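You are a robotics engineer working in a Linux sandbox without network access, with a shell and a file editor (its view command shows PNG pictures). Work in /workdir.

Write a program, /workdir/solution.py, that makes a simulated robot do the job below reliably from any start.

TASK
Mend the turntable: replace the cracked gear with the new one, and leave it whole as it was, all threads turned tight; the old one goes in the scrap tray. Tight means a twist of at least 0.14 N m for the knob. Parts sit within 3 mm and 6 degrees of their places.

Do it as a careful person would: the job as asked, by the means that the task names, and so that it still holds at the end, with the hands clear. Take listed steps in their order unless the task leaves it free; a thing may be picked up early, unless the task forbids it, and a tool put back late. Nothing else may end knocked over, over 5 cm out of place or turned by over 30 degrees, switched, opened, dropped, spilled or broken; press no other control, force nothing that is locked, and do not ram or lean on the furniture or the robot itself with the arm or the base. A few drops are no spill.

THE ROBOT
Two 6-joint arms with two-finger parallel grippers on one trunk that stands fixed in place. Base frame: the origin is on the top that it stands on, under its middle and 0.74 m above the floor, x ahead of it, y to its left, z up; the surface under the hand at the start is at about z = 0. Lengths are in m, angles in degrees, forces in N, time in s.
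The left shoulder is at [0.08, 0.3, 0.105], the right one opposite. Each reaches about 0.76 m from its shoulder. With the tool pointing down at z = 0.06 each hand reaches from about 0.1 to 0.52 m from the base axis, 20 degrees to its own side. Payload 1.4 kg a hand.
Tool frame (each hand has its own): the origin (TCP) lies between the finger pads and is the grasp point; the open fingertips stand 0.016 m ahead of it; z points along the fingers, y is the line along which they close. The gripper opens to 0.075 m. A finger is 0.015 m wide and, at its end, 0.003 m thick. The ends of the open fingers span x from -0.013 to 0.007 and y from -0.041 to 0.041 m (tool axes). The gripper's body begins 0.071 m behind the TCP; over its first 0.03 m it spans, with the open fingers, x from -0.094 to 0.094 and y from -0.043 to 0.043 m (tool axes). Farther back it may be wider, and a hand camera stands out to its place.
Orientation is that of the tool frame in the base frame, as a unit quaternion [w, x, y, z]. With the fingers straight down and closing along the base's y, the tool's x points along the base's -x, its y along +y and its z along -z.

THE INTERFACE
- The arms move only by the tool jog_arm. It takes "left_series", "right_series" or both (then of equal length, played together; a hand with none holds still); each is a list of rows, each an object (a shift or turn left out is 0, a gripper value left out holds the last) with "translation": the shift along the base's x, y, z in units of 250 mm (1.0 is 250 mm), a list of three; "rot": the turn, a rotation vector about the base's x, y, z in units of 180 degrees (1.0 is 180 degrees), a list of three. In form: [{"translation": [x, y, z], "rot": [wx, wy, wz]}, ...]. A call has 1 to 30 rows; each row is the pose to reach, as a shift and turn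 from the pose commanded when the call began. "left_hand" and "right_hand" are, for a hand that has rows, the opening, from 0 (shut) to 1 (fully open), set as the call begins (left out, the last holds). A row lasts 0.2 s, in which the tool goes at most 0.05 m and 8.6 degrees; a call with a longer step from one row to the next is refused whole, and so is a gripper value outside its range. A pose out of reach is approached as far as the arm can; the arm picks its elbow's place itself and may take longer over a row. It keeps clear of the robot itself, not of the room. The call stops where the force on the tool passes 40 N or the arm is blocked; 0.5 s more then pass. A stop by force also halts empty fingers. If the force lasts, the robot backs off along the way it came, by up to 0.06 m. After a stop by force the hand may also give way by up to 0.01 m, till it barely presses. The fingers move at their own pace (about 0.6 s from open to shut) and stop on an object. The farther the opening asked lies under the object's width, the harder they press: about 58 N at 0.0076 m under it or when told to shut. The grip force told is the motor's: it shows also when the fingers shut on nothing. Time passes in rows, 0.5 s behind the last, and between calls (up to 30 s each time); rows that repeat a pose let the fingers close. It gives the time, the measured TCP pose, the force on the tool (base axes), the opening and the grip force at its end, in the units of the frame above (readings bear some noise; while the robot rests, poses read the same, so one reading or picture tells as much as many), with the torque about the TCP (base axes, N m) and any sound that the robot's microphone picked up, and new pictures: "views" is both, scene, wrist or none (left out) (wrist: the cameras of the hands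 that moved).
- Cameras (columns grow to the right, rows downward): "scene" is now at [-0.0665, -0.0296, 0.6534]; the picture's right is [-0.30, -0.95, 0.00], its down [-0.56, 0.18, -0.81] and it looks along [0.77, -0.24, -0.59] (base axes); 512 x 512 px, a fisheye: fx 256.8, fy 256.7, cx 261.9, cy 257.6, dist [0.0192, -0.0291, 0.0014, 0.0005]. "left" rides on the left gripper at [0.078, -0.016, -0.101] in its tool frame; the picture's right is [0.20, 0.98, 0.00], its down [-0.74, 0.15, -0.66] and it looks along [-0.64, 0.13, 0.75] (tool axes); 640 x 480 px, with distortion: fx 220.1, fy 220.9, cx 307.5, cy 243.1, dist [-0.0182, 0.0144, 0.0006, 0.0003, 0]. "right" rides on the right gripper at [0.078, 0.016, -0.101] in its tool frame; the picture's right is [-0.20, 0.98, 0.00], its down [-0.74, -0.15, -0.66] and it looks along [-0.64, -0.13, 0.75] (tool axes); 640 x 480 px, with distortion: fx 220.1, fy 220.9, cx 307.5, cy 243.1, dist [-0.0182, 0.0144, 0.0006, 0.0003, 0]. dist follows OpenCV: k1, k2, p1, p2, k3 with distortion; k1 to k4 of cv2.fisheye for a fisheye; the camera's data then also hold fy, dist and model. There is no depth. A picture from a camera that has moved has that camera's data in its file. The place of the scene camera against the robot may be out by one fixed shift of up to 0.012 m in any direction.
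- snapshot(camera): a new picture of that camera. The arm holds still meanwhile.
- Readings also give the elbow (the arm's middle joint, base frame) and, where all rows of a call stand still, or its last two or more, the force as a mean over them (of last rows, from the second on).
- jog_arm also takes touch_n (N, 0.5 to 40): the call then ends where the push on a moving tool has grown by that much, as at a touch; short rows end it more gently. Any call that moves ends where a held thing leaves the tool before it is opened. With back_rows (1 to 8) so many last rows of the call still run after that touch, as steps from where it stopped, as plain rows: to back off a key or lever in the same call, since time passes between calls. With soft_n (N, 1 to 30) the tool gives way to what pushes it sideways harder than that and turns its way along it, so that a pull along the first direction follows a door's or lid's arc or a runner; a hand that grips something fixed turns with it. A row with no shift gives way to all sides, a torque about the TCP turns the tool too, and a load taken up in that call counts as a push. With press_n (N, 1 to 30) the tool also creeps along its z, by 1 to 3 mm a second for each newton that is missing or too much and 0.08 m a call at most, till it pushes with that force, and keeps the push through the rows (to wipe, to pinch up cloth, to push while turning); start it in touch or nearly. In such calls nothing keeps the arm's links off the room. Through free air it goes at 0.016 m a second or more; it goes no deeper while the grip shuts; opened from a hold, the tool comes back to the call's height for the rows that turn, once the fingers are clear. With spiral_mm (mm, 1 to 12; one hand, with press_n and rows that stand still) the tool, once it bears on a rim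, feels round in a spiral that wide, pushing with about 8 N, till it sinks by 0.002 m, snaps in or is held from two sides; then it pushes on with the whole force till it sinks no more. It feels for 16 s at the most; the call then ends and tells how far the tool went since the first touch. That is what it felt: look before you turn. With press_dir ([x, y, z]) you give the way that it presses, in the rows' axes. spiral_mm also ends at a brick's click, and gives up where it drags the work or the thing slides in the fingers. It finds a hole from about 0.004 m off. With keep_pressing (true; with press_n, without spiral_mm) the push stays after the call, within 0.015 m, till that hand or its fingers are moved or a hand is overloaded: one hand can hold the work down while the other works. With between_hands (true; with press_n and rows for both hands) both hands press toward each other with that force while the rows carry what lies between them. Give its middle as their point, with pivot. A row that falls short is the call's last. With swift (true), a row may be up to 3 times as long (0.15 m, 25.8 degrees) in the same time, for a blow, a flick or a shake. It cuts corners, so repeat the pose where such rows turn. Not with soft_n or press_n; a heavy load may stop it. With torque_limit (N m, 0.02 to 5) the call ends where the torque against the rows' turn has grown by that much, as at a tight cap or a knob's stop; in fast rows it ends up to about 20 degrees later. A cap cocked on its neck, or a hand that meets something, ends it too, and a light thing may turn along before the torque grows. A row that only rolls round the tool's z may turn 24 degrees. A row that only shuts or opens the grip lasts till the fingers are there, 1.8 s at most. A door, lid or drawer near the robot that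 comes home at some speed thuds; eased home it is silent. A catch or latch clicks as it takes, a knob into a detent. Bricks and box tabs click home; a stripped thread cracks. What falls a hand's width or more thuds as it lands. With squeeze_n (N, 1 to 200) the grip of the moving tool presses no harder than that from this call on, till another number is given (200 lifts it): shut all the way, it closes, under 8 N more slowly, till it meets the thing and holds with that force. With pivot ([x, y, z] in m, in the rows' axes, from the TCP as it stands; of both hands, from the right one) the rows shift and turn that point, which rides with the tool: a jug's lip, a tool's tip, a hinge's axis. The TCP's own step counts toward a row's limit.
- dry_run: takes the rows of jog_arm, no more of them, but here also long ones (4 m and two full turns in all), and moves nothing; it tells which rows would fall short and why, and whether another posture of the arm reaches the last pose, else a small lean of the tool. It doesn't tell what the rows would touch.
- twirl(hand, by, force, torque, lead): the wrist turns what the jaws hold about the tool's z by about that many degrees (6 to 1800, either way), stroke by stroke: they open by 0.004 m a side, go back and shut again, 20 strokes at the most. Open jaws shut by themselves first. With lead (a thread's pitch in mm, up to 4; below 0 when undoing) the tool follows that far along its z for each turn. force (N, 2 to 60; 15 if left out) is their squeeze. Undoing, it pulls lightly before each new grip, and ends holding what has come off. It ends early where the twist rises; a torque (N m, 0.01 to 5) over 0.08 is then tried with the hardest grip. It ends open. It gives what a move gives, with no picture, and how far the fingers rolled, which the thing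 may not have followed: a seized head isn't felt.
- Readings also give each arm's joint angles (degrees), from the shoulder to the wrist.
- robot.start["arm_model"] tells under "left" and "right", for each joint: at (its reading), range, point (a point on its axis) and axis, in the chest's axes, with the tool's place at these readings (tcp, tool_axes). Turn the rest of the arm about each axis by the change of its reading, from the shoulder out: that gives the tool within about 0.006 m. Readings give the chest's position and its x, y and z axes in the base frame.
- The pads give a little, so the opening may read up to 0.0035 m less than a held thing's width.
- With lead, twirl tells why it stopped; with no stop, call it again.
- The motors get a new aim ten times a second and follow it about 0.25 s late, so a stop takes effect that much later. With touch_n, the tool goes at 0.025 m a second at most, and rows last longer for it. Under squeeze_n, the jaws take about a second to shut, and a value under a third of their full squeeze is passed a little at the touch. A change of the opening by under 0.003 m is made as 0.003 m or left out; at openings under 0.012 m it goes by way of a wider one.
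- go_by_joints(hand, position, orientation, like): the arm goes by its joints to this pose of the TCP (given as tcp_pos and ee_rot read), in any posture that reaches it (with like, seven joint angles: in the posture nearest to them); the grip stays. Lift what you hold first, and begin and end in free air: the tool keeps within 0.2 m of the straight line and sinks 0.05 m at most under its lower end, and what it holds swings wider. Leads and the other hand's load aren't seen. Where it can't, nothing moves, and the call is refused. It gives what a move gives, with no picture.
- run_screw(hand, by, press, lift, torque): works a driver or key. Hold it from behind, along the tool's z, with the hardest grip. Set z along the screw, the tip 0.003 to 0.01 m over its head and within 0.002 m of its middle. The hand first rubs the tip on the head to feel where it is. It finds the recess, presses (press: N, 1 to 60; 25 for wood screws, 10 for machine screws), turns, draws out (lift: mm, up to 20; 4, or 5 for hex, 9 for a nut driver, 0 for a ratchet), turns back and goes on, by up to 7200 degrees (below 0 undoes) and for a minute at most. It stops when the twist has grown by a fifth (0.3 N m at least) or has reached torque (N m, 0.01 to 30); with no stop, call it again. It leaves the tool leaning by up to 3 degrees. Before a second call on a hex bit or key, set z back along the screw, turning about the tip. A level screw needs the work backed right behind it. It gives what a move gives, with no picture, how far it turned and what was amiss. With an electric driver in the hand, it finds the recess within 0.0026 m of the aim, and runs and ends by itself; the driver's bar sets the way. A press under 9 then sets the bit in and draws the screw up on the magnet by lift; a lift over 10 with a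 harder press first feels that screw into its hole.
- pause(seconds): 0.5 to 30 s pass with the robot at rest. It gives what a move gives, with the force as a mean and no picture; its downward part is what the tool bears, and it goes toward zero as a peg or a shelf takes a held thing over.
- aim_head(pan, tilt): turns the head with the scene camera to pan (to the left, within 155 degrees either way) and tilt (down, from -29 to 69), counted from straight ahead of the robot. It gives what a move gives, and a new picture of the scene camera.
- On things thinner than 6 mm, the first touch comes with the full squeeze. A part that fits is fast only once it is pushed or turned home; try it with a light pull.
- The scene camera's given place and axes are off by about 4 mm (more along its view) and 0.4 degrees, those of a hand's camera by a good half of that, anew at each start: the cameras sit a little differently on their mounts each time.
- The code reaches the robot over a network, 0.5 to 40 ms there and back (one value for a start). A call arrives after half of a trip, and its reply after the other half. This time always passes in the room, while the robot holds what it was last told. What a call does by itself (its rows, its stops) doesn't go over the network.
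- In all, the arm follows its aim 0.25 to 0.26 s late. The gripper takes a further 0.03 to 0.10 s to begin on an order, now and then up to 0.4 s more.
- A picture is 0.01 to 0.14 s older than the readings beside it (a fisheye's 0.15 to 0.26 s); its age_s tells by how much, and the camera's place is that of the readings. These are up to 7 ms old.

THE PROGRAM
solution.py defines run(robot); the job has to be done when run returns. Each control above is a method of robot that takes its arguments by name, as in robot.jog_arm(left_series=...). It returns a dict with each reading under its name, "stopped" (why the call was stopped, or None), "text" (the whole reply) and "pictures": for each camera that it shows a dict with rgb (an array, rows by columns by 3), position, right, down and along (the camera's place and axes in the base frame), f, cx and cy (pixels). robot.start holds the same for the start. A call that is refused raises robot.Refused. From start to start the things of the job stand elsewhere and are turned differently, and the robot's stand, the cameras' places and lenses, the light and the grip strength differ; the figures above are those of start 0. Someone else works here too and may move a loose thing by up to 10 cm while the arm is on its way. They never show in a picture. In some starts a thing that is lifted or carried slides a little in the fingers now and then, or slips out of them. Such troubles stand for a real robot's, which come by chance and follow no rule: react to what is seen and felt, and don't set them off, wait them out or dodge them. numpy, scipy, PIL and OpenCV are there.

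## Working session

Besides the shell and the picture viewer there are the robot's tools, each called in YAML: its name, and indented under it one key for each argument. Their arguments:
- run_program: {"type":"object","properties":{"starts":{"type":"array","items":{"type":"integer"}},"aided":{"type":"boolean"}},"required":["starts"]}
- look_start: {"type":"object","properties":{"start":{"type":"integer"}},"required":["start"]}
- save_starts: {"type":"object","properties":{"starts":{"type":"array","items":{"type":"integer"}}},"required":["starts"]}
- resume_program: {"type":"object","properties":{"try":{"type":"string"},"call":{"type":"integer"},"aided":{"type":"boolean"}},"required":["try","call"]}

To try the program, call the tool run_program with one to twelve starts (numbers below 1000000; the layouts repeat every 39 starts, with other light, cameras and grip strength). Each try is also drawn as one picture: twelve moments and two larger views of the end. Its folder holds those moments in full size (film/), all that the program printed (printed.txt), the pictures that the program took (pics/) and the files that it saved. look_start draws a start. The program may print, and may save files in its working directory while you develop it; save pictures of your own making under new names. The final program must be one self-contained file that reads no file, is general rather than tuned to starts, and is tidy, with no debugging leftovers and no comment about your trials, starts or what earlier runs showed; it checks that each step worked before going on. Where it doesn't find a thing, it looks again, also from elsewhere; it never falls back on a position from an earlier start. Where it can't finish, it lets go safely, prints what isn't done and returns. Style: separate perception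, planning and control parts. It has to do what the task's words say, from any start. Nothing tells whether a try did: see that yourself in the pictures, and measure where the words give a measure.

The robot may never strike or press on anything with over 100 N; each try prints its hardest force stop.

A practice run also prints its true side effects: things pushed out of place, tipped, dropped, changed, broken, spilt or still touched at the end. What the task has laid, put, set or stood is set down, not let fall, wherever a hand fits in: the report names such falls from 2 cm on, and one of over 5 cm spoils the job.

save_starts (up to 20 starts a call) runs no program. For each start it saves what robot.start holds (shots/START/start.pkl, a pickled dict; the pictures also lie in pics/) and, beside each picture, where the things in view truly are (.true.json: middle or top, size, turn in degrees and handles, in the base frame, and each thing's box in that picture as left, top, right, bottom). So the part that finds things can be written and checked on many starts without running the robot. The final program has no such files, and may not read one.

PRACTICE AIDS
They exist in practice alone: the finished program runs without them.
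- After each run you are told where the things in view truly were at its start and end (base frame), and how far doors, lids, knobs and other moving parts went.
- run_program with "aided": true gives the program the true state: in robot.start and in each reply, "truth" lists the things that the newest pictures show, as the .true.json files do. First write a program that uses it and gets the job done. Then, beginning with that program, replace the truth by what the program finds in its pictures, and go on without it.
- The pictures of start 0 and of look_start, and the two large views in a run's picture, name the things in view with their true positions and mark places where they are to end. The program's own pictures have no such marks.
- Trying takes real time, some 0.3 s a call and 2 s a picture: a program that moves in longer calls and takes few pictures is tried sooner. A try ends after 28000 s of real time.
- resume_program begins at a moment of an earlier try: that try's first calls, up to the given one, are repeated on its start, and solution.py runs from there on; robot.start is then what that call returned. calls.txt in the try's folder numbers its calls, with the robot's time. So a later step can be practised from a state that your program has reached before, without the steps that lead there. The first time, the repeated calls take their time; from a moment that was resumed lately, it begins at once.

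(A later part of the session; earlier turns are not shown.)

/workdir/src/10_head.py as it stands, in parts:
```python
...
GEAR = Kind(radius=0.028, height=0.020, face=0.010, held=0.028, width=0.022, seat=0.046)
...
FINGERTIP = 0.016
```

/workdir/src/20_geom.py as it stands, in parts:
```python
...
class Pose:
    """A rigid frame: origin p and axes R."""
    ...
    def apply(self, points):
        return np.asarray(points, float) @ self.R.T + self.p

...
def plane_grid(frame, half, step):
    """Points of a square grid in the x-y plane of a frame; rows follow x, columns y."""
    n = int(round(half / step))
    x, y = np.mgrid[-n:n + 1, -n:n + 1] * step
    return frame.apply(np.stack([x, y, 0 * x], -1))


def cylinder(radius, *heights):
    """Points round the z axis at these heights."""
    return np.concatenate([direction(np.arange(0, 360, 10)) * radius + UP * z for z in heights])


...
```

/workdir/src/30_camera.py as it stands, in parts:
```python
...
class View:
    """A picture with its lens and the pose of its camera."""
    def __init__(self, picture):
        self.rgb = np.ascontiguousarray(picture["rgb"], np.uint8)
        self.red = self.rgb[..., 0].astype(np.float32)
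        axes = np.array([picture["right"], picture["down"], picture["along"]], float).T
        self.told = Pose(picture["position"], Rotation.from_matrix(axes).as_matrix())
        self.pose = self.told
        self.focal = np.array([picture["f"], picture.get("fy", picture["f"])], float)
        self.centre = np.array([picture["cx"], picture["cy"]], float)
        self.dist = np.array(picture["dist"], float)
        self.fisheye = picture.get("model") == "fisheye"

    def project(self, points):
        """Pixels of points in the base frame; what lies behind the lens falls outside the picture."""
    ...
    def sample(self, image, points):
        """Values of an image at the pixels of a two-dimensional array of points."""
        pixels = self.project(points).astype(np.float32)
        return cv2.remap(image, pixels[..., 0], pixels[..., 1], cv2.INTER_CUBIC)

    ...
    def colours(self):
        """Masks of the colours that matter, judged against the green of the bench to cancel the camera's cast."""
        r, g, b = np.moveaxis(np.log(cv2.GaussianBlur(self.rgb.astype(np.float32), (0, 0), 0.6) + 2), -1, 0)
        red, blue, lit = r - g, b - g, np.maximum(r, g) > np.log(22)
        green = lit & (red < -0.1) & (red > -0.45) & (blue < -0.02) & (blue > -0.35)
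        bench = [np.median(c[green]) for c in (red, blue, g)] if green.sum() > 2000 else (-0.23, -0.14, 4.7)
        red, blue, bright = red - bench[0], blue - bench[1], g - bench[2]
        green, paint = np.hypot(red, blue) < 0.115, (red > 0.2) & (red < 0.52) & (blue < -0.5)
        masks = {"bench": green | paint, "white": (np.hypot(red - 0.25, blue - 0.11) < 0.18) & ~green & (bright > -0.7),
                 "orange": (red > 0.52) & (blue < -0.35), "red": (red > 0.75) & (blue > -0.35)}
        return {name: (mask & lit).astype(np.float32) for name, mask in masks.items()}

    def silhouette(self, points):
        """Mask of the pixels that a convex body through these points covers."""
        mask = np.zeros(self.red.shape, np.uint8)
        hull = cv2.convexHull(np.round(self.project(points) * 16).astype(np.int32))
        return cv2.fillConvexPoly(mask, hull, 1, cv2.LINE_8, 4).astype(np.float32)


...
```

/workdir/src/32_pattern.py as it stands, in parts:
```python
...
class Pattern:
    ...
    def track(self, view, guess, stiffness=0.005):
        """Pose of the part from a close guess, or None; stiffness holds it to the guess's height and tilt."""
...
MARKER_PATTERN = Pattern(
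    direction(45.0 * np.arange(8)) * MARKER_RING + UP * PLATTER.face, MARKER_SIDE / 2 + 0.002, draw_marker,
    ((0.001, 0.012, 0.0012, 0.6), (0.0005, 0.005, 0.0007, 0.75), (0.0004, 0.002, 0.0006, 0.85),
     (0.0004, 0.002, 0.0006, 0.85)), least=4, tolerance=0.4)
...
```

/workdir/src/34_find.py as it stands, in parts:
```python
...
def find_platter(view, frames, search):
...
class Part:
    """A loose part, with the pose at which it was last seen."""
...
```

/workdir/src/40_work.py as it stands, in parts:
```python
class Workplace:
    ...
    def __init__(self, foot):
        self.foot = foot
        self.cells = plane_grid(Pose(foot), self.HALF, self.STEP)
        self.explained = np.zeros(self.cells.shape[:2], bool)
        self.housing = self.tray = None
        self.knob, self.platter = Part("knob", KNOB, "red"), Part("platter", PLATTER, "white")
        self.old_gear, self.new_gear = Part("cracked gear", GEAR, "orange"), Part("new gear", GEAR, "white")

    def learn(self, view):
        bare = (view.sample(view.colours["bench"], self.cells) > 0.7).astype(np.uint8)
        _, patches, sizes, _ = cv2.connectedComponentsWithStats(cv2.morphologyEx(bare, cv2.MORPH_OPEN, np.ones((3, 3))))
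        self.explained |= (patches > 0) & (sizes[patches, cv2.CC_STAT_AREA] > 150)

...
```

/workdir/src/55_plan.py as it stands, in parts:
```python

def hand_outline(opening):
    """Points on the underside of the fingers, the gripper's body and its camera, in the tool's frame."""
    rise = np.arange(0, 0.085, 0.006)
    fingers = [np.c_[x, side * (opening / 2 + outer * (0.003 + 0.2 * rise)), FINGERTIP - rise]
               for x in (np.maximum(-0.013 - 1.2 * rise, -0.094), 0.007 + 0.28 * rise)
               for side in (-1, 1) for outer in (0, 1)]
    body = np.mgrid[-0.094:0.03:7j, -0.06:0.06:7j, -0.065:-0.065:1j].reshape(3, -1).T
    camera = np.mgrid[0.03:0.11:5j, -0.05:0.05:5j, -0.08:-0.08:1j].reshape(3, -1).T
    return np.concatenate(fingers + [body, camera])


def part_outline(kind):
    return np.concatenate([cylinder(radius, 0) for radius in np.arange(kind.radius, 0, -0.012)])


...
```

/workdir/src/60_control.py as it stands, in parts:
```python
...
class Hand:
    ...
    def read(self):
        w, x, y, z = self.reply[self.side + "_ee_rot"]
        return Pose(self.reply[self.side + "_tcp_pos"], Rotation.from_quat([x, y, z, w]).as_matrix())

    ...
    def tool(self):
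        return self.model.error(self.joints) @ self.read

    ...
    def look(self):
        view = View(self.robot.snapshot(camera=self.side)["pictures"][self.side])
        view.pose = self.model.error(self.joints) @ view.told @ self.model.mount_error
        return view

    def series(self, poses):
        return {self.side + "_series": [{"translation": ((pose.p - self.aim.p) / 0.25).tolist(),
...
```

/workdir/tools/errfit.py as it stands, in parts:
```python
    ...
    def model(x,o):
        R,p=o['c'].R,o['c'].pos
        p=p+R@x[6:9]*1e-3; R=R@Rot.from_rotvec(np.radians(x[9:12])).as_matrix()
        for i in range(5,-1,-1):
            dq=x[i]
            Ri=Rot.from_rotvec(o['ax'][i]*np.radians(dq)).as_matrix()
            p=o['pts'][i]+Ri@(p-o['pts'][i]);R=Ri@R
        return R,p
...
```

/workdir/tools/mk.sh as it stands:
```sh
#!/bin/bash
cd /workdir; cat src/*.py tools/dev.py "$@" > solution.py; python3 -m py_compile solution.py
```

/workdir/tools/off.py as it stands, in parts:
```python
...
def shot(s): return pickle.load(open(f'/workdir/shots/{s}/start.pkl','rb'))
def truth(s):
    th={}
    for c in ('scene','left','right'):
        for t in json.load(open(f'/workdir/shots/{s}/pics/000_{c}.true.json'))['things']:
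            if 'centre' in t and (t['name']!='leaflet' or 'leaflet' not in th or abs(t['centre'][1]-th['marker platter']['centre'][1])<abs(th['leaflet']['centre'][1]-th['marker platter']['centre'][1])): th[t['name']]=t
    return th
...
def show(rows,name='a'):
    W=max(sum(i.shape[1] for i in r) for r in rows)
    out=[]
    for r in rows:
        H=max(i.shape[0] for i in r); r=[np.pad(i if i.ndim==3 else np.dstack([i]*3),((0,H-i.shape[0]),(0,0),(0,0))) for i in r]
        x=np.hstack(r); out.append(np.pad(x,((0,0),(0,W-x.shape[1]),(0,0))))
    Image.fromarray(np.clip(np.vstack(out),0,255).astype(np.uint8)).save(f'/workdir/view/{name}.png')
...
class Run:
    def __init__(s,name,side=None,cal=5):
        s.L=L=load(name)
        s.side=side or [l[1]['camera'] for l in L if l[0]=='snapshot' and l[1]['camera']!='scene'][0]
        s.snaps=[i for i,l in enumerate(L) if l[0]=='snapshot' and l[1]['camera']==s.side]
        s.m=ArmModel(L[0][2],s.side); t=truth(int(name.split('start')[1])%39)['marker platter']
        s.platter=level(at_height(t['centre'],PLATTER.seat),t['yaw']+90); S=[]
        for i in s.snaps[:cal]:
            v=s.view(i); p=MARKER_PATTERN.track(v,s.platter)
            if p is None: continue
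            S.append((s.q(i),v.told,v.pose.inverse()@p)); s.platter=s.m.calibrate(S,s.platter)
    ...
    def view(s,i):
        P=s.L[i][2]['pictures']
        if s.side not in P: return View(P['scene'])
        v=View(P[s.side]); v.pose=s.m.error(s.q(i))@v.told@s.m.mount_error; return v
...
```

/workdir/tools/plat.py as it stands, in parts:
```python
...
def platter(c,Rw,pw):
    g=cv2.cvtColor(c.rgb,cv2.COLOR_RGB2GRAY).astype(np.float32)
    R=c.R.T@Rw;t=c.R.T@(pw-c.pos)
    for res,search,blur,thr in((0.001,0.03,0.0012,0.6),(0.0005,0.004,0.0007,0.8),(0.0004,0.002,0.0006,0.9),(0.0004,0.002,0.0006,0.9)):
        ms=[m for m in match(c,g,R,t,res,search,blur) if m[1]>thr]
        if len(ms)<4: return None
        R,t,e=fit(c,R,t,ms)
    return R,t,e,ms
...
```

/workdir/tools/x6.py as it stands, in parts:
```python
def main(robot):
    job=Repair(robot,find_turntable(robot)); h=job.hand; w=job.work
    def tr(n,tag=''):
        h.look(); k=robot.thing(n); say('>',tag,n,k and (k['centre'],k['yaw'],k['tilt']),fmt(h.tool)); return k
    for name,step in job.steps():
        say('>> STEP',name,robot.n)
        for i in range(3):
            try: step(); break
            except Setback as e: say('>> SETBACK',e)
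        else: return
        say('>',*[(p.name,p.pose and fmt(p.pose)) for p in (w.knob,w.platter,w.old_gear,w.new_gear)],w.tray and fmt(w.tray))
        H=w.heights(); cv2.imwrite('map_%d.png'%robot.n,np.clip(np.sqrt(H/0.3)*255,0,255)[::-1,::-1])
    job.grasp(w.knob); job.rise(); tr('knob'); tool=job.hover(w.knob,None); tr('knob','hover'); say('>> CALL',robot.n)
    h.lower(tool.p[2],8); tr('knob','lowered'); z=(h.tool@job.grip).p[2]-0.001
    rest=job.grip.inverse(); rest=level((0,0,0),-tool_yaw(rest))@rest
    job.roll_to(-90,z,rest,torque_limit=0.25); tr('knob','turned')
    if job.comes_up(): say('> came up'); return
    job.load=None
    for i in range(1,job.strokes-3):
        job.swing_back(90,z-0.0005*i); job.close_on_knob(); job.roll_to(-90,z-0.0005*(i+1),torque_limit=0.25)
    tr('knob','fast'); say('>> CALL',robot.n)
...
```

```bash
cd /workdir; python3 - <<'E'
s=open('/workdir/tools/off.py').read()
s=s.replace("v=s.view(i); p=MARKER_PATTERN.track(v,s.platter)","v=s.view(i); p=find_platter(v,[s.platter],0.06)")
open('/workdir/tools/off.py','w').write(s)
E
cat > /tmp/h.py <<'E'
exec(open('/workdir/tools/off.py').read())
R=Run('012_start0'); v=R.view(142)
def chroma(v,P):
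    c=np.log(v.sample(v.rgb,P).astype(float)+2).reshape(-1,3); r,g,b=np.moveaxis(np.log(v.rgb+2.),-1,0)
    m=v.colours['bench']>0; B=[np.median((r-g)[m]),np.median((b-g)[m]),np.median(g[m])]
    return np.percentile(np.c_[c[:,0]-c[:,1]-B[0],c[:,2]-c[:,1]-B[1],c[:,1]-B[2]],[10,50,90],axis=0).T.round(2).tolist()
print('tan',chroma(v,(cylinder(0.019,0.056)+R.platter.p*[1,1,0])[None]))
print('tray',chroma(R.view(147),plane_grid(Pose([0.408,-0.297,0.004]),0.03,0.003)))
for s in (3,9,12,14,17,23,28,31,33,36):
    v=View(shot(s)['pictures']['scene']); t=truth(s)
    g=plane_grid(Pose([0.2,-0.45,0]),0.1,0.002); px=v.sample(v.rgb,g).astype(float); m=(px[...,2]<0.55*px[...,1])&(px[...,0]<1.5*px[...,1])
    print(s,'line',m.sum()>5 and chroma(v,g[m][None]),'tray',chroma(v,plane_grid(Pose(t['scrap tray']['centre']),0.025,0.003)))
v=R.view(142); C=v.colours
show([[v.rgb[::-1,::-1],np.dstack([C['orange'],C['bench'],C['white']])[::-1,::-1]*255],[cv2.resize(cv2.imread('runs/012_start0/map_%d.png'%i),None,fx=1.8,fy=1.8) for i in (18,138)]])
E
python3 /tmp/h.py
```

```text
tan [[0.45, 0.49, 0.51], [-0.41, -0.39, -0.27], [-0.55, -0.23, -0.16]]
tray [[0.66, 0.84, 0.87], [-0.75, -0.7, -0.32], [-0.69, -0.48, -0.21]]
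3 line [[0.29, 0.31, 0.33], [-0.58, -0.51, -0.46], [0.21, 0.24, 0.26]] tray [[0.83, 0.89, 0.92], [-0.77, -0.7, -0.63], [-1.14, -0.87, -0.5]]
9 line [[0.27, 0.31, 0.34], [-0.62, -0.54, -0.44], [0.22, 0.26, 0.29]] tray [[0.82, 0.85, 0.88], [-0.84, -0.75, -0.65], [-0.5, -0.34, -0.26]]
12 line [[0.29, 0.31, 0.32], [-0.57, -0.52, -0.48], [0.26, 0.28, 0.3]] tray [[0.8, 0.83, 0.88], [-0.71, -0.66, -0.6], [-0.74, -0.35, -0.22]]
14 line [[0.3, 0.32, 0.33], [-0.59, -0.57, -0.52], [0.24, 0.27, 0.29]] tray [[0.82, 0.83, 0.9], [-0.7, -0.66, -0.61], [-0.81, -0.29, -0.23]]
17 line [[0.28, 0.3, 0.32], [-0.61, -0.56, -0.51], [0.24, 0.29, 0.32]] tray [[0.73, 0.81, 0.84], [-0.72, -0.67, -0.43], [-0.32, -0.25, -0.19]]
23 line [[0.29, 0.32, 0.33], [-0.6, -0.55, -0.49], [0.26, 0.28, 0.29]] tray [[0.24, 0.81, 0.86], [-0.72, -0.63, 0.07], [-0.54, -0.25, 0.09]]
28 line [[0.3, 0.31, 0.32], [-0.55, -0.52, -0.51], [0.26, 0.28, 0.3]] tray [[0.79, 0.81, 0.84], [-0.65, -0.61, -0.56], [-0.68, -0.41, -0.2]]
31 line [[0.27, 0.29, 0.3], [-0.51, -0.48, -0.45], [0.35, 0.39, 0.42]] tray [[0.8, 0.82, 0.85], [-0.75, -0.67, -0.56], [-0.26, -0.18, -0.14]]
33 line [[0.26, 0.31, 0.33], [-0.68, -0.57, -0.44], [0.21, 0.27, 0.3]] tray [[0.82, 0.83, 0.85], [-0.77, -0.71, -0.65], [-0.38, -0.24, -0.21]]
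36 line [[0.3, 0.32, 0.33], [-0.61, -0.57, -0.52], [0.26, 0.28, 0.3]] tray [[0.82, 0.86, 0.91], [-0.74, -0.69, -0.62], [-0.87, -0.48, -0.25]]
```

View /workdir/view/a.png

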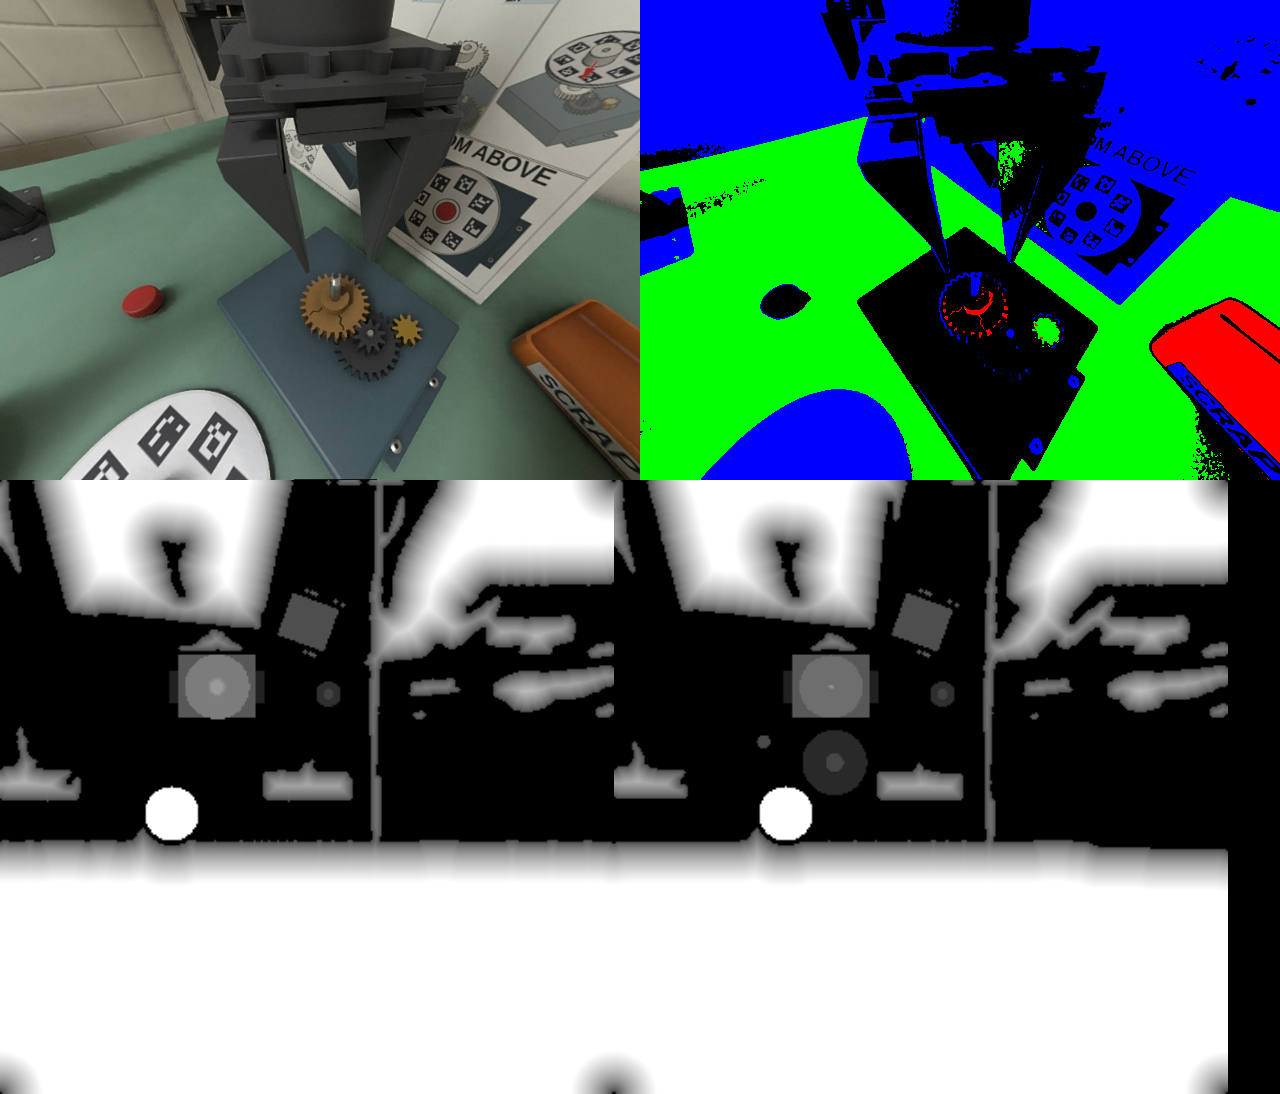

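```bash
cd /workdir; python3 - <<'E'
s=open('/workdir/src/30_camera.py').read()
a=s.index("        green, paint ="); b=s.index("        return {name: (mask & lit)")
s=s[:a]+'''        paint = np.clip((0.31 * red - 0.55 * blue) / 0.4, 0, 1.3) * (bright > -0.3)    # the share of yellow line
        bare = np.hypot(red - 0.31 * paint, blue + 0.55 * paint) < 0.115
        masks = {"bench": bare, "white": (np.hypot(red - 0.25, blue - 0.11) < 0.18) & ~bare & (bright > -0.7),
                 "tan": (red > 0.36) & (blue < -0.2) & ~bare, "orange": (red > 0.62) & (blue < -0.35),
                 "red": (red > 0.75) & (blue > -0.35)}
'''+s[b:]
open('/workdir/src/30_camera.py','w').write(s)
s=open('/workdir/src/40_work.py').read()
s=s.replace('Part("cracked gear", GEAR, "orange")','Part("cracked gear", GEAR, "tan")')
s=s.replace('''    def learn(self, view):
        bare = (view.sample(view.colours["bench"], self.cells) > 0.7).astype(np.uint8)
''','''    def learn(self, view):
        bare = (view.sample(view.colours["bench"] * view.shown, self.cells) > 0.7).astype(np.uint8)
''')
open('/workdir/src/40_work.py','w').write(s)
s=open('/workdir/src/30_camera.py').read()
s=s.replace('''        self.fisheye = picture.get("model") == "fisheye"
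''','''        self.fisheye = picture.get("model") == "fisheye"
        self.shown = np.ones_like(self.red)    # zero where the fingers, which mirror the bench, may be
''')
open('/workdir/src/30_camera.py','w').write(s)
s=open('/workdir/src/60_control.py').read()
s=s.replace('''@ self.model.mount_error
        return view
''','''@ self.model.mount_error
        view.shown -= view.silhouette(self.tool.apply(finger_outline(self.width + 0.012)))
        return view
''')
open('/workdir/src/60_control.py','w').write(s)
s=open('/workdir/src/55_plan.py').read()
a=s.index("def hand_outline"); b=s.index("def part_outline")
s=s[:a]+'''def finger_outline(opening):
    """Points on the edges of the fingers, in the tool's frame."""
    rise = np.arange(0, 0.085, 0.006)
    return np.concatenate([np.c_[x, side * (opening / 2 + outer * (0.003 + 0.2 * rise)), FINGERTIP - rise]
                           for x in (np.maximum(-0.013 - 1.2 * rise, -0.094), 0.007 + 0.28 * rise)
                           for side in (-1, 1) for outer in (0, 1)])


def hand_outline(opening):
    """Points on the underside of the fingers, the gripper's body and its camera."""
    body = np.mgrid[-0.094:0.03:7j, -0.06:0.06:7j, -0.065:-0.065:1j].reshape(3, -1).T
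    camera = np.mgrid[0.03:0.11:5j, -0.05:0.05:5j, -0.08:-0.08:1j].reshape(3, -1).T
    return np.r_[finger_outline(opening), body, camera]


'''+s[b:]
open('/workdir/src/55_plan.py','w').write(s)
E
sed -i "s/np.clip(np.sqrt(H\/0.3)\*255,0,255)\[::-1,::-1\]/np.clip(np.sqrt(H\/0.3)*255,0,255)[::-1,::-1].astype(np.uint8)/" tools/x6.py; tools/mk.sh tools/x6.py
```

```text
(no output)
```

run_program:
  starts: [0]
  aided: true

```text
start 0: the program ran to its end; ended at 253 s after 206 calls; force stops 0; side effects: turn gear is still touched; picture: runs/013_start0/film.png
truly, at the start (base frame, m): new gear middle [0.26, -0.348, 0.01], turned -39.0 degrees; marker platter middle [0.277, -0.1, 0.077], turned -90.0 degrees; knob middle [0.277, -0.1, 0.098], turned -90.0 degrees; scrap tray top [0.406, -0.295, 0.004], turned -112.0 degrees; scrap tray middle [0.406, -0.295, 0.014], turned -112.0 degrees; rubber pad middle [0.367, -0.535, 0.012], turned -75.0 degrees; leaflet middle [0.517, 0.008, 0.133], turned -95.0 degrees; toothed rack middle [0.282, -0.576, 0.017], turned -85.0 degrees; pinion middle [0.217, -0.54, 0.009], turned 0.0 degrees; gripper finger middle [0.377, -0.615, 0.043], turned -100.0 degrees; servo middle [0.215, -0.62, 0.025], turned -78.0 degrees
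truly, at the end (base frame, m): idler wheel middle [0.277, -0.136, 0.047], turned -90.0 degrees; new gear middle [0.276, -0.099, 0.098], turned 35.0 degrees; marker platter middle [0.112, -0.111, 0.011], turned -74.0 degrees; knob middle [0.152, 0.047, 0.011], turned -6.0 degrees; cracked gear middle [0.414, -0.295, 0.014], turned -131.0 degrees; scrap tray top [0.406, -0.295, 0.004], turned -112.0 degrees; leaflet middle [0.517, 0.008, 0.133], turned -95.0 degrees; scrap tray middle [0.406, -0.295, 0.014], turned -112.0 degrees
```

```bash
cd /workdir; awk '/STEP put the/{f=1} f' runs/013_start0/dev.txt | cut -c1-190 | head -90
```

```text
>> STEP put the cracked gear in the scrap tray 137
  #138 jog_arm t=185.1 series=1 hand=0.507 [112.5 -108.1 67.3 | 63.8 0.6 1.9] F [0.2, -1.3, -2.8] Mz 0.03 w 37.8 0.0
  #139 dry_run every row is in reach
  #140 jog_arm t=187.8 series=8 [282.3 -98.5 123.9 | 46.4 -0.2 1.7] F [-3.9, -3.4, -2.5] Mz -0.01 w 37.8 0.1
  #142 jog_arm t=189.6 series=4 [276.8 -101.1 91.4 | 46.6 0.7 1.8] F [0.5, 0.8, 2.3] Mz -0.04 w 37.8 0.1
  #144 jog_arm t=190.9 series=3 [278.4 -99.1 83.3 | 47.0 0.4 1.9] F [-0.4, -1.1, 1.8] Mz -0.01 w 37.8 0.0
  #145 jog_arm t=192.0 series=2 [278.0 -98.0 78.8 | 47.0 0.1 2.6] F [-0.9, -0.9, 2.0] Mz -0.06 w 37.8 0.0
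  #146 jog_arm t=193.0 series=2 [277.7 -98.2 76.8 | 47.0 0.3 2.6] F [-0.6, 0.1, 2.1] Mz -0.03 w 37.8 0.1
  #147 jog_arm t=193.9 series=2 [278.1 -97.9 74.3 | 47.2 0.5 2.5] F [-0.4, -0.1, 1.7] Mz -0.03 w 37.8 0.1
  #148 jog_arm t=194.8 series=1 hand=0.0 [278.8 -98.5 74.2 | 47.3 0.5 2.2] F [-3.3, -2.8, 1.3] Mz -0.01 w 20.8 57.8
  #150 jog_arm t=197.4 series=9 [280.7 -97.9 132.2 | 47.2 0.4 2.2] F [0.0, -0.3, -3.0] Mz 0.01 w 20.8 57.9
  #153 dry_run every row is in reach
  #154 jog_arm t=201.7 series=15 [407.6 -302.3 80.8 | 5.1 -28.5 -0.6] F [3.9, -0.3, 1.8] Mz -0.07 w 20.8 58.1
  #156 dry_run every row is in reach
  #157 jog_arm t=203.2 series=2 [397.9 -295.7 80.8 | 6.1 -28.9 -0.4] F [5.2, -0.6, 1.9] Mz -0.07 w 20.8 58.0
  #159 jog_arm t=204.4 series=3 [398.8 -294.8 63.4 | 6.3 -29.6 -0.5] F [0.6, -1.3, 3.5] Mz -0.03 w 20.8 58.1
  #160 jog_arm t=205.3 series=2 [398.9 -295.0 59.9 | 6.3 -29.6 -0.5] F [-0.8, -0.4, 2.1] Mz 0.02 w 20.8 57.7
  #161 jog_arm t=207.5 series=8 touch_n=9 [403.5 -295.5 41.2 | 6.3 -31.1 -0.7] F [-2.3, 0.0, -0.7] Mz -0.04 w 20.8 58.6 stopped in row 8: TOUCH; aim on line
  #162 jog_arm t=208.5 series=1 hand=0.507 [401.9 -295.8 41.0 | 6.2 -30.5 -0.6] F [-3.5, 0.4, -0.9] Mz -0.01 w 37.8 0.0
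  #163 jog_arm t=209.7 series=3 [399.7 -296.4 79.0 | 6.1 -29.8 -0.6] F [-0.3, 0.9, -3.9] Mz -0.03 w 37.8 0.1
> ('knob', '[157.5 49.4 3.6 | 73.8 -0.0 0.4]') ('platter', '[115.4 -108.4 2.0 | 15.2 0.2 0.2]') ('cracked gear', '[418.2 -299.1 2.5 | -35.5 -0.4 -0.0]') ('new gear', '[263.9 -348.0 0.0 | 0.0
>> STEP fit the new gear 164
  #165 jog_arm t=210.7 series=1 hand=0.507 [398.8 -296.6 79.0 | 6.1 -29.6 -0.5] F [0.6, 0.3, -3.0] Mz -0.01 w 37.8 0.0
  #166 dry_run every row is in reach
  #167 jog_arm t=213.1 series=7 [261.5 -345.6 67.4 | -8.5 0.8 2.5] F [2.2, 0.1, 0.7] Mz -0.03 w 37.8 0.1
  #169 dry_run right hand would fall short: row 9 (row 9: the arm would meet the robot's body; short by 0.038 m and 0.0 degrees; no clear posture reaches the last pose from here; it does wit
  #170 dry_run right hand would fall short: row 9 (row 9: the arm would meet the robot's body; short by 0.032 m and 0.0 degrees; no clear posture reaches the last pose from here; it does wit
  #171 dry_run every row is in reach
  #172 jog_arm t=215.4 series=4 [199.4 -344.4 67.1 | -27.4 1.2 2.2] F [4.0, -0.1, 1.3] Mz 0.03 w 37.8 0.1
  #174 jog_arm t=216.8 series=3 [196.4 -343.2 44.2 | -27.7 1.8 2.1] F [1.7, 0.2, 2.1] Mz 0.04 w 37.8 0.0
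  #176 jog_arm t=218.0 series=3 [203.0 -343.9 36.7 | -28.4 0.8 2.2] F [-0.3, -0.2, 1.5] Mz 0.05 w 37.8 0.1
  #177 jog_arm t=219.0 series=2 [202.0 -343.3 33.2 | -28.4 0.9 2.1] F [-0.3, -1.6, 2.2] Mz 0.05 w 37.8 0.0
  #178 jog_arm t=220.0 series=2 [201.9 -344.0 30.2 | -28.6 0.8 2.3] F [-0.4, 0.8, 2.2] Mz -0.04 w 37.8 0.0
  #179 jog_arm t=221.0 series=2 [202.5 -344.1 28.8 | -28.5 1.1 2.3] F [0.6, 0.9, 3.7] Mz -0.04 w 37.8 0.2
  #180 jog_arm t=221.9 series=1 hand=0.0 [202.3 -344.1 28.7 | -28.4 1.1 2.3] F [1.1, -0.4, 3.5] Mz -0.03 w 20.6 57.9
  #181 jog_arm t=223.9 series=7 [203.9 -343.9 72.1 | -28.2 0.7 2.4] F [0.0, -1.6, -3.1] Mz 0.0 w 20.6 58.0
  #182 jog_arm t=228.0 series=17 [280.7 -96.9 143.3 | 47.7 -0.4 3.6] F [-4.1, -4.5, -3.5] Mz -0.07 w 20.6 58.4
  #184 jog_arm t=229.2 series=3 [276.8 -100.2 136.9 | 47.8 0.9 3.7] F [0.5, 1.2, 1.8] Mz -0.05 w 20.6 57.8
  #185 jog_arm t=230.2 series=2 [278.9 -98.3 131.4 | 48.0 0.5 3.6] F [0.3, -0.5, 2.1] Mz -0.02 w 20.6 57.6
  #186 jog_arm t=231.2 series=2 [278.9 -98.9 127.6 | 48.0 0.6 3.7] F [1.4, 1.1, 2.0] Mz -0.02 w 20.6 58.2
  #187 jog_arm t=232.1 series=2 [278.8 -98.1 126.8 | 48.2 0.2 3.6] F [5.4, 4.3, 1.3] Mz -0.03 w 20.6 57.9
  #188 jog_arm t=233.9 series=16 touch_n=12 [277.1 -99.2 116.1 | 48.2 -0.1 3.6] F [-5.2, -4.4, -1.5] Mz -0.02 w 20.6 57.8 stopped in row 6: TOUCH; aim on line
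>> SETBACK the new gear didn't go down the spindle
  #189 jog_arm t=235.5 series=5 [280.3 -96.9 146.5 | 48.4 -0.9 3.6] F [-4.7, -5.4, -4.1] Mz -0.02 w 20.6 57.7
  #190 jog_arm t=236.5 series=2 [280.2 -97.1 143.8 | 48.4 -0.2 3.5] F [-3.9, -3.5, -2.7] Mz 0.0 w 20.6 58.1
  #192 jog_arm t=237.8 series=3 [277.6 -99.9 135.8 | 48.2 1.1 3.8] F [0.2, -0.2, 0.0] Mz 0.03 w 20.6 57.8
  #193 jog_arm t=238.7 series=2 [278.5 -97.5 129.9 | 47.6 0.5 3.7] F [4.3, 4.5, 1.8] Mz 0.01 w 20.6 58.0
  #194 jog_arm t=239.7 series=2 [278.2 -99.0 127.2 | 47.4 0.4 3.7] F [3.9, 3.7, 1.6] Mz 0.01 w 20.6 58.0
  #195 jog_arm t=240.6 series=2 [279.2 -97.1 128.2 | 47.5 -0.1 3.6] F [-1.6, -1.5, -1.7] Mz 0.0 w 20.6 58.2
  #196 jog_arm t=241.5 series=2 [280.0 -98.0 128.2 | 48.2 -0.1 3.7] F [-2.9, -2.5, -1.8] Mz -0.05 w 20.6 57.9
  #197 jog_arm t=242.5 series=2 [278.7 -98.2 127.0 | 48.4 0.3 3.6] F [1.3, 1.0, 3.3] Mz 0.05 w 20.6 58.2
  #198 jog_arm t=244.2 series=16 touch_n=12 [276.9 -99.0 116.2 | 48.5 0.7 3.6] F [-3.9, -4.5, -1.4] Mz 0.0 w 20.6 58.1 stopped in row 6: TOUCH; aim on line
>> SETBACK the new gear didn't go down the spindle
  #199 jog_arm t=245.8 series=5 [279.3 -97.4 146.2 | 48.6 0.1 3.4] F [-4.5, -5.0, -3.0] Mz -0.03 w 20.6 57.8
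  #200 jog_arm t=246.8 series=2 [279.2 -99.5 144.2 | 48.2 0.5 3.5] F [-3.9, -2.4, -1.1] Mz 0.03 w 20.6 57.9
  #202 jog_arm t=248.1 series=3 [278.5 -98.9 133.9 | 48.0 0.7 3.6] F [3.6, 3.3, 1.8] Mz 0.05 w 20.6 57.9
  #203 jog_arm t=249.1 series=2 [279.2 -98.6 131.4 | 47.8 0.2 3.8] F [4.2, 4.4, 2.2] Mz 0.07 w 20.6 57.9
  #204 jog_arm t=250.0 series=2 [277.6 -97.3 128.7 | 47.8 0.2 3.7] F [2.4, 2.1, -0.1] Mz 0.01 w 20.6 57.7
  #205 jog_arm t=251.0 series=2 [278.5 -98.5 127.2 | 47.5 0.2 3.7] F [2.1, 1.6, 0.0] Mz -0.03 w 20.6 58.1
  #206 jog_arm t=252.8 series=16 touch_n=12 [278.0 -99.0 115.9 | 47.6 0.3 3.6] F [-5.1, -3.9, -1.7] Mz 0.05 w 20.6 57.6 stopped in row 6: TOUCH; aim on line
>> SETBACK the new gear didn't go down the spindle
```

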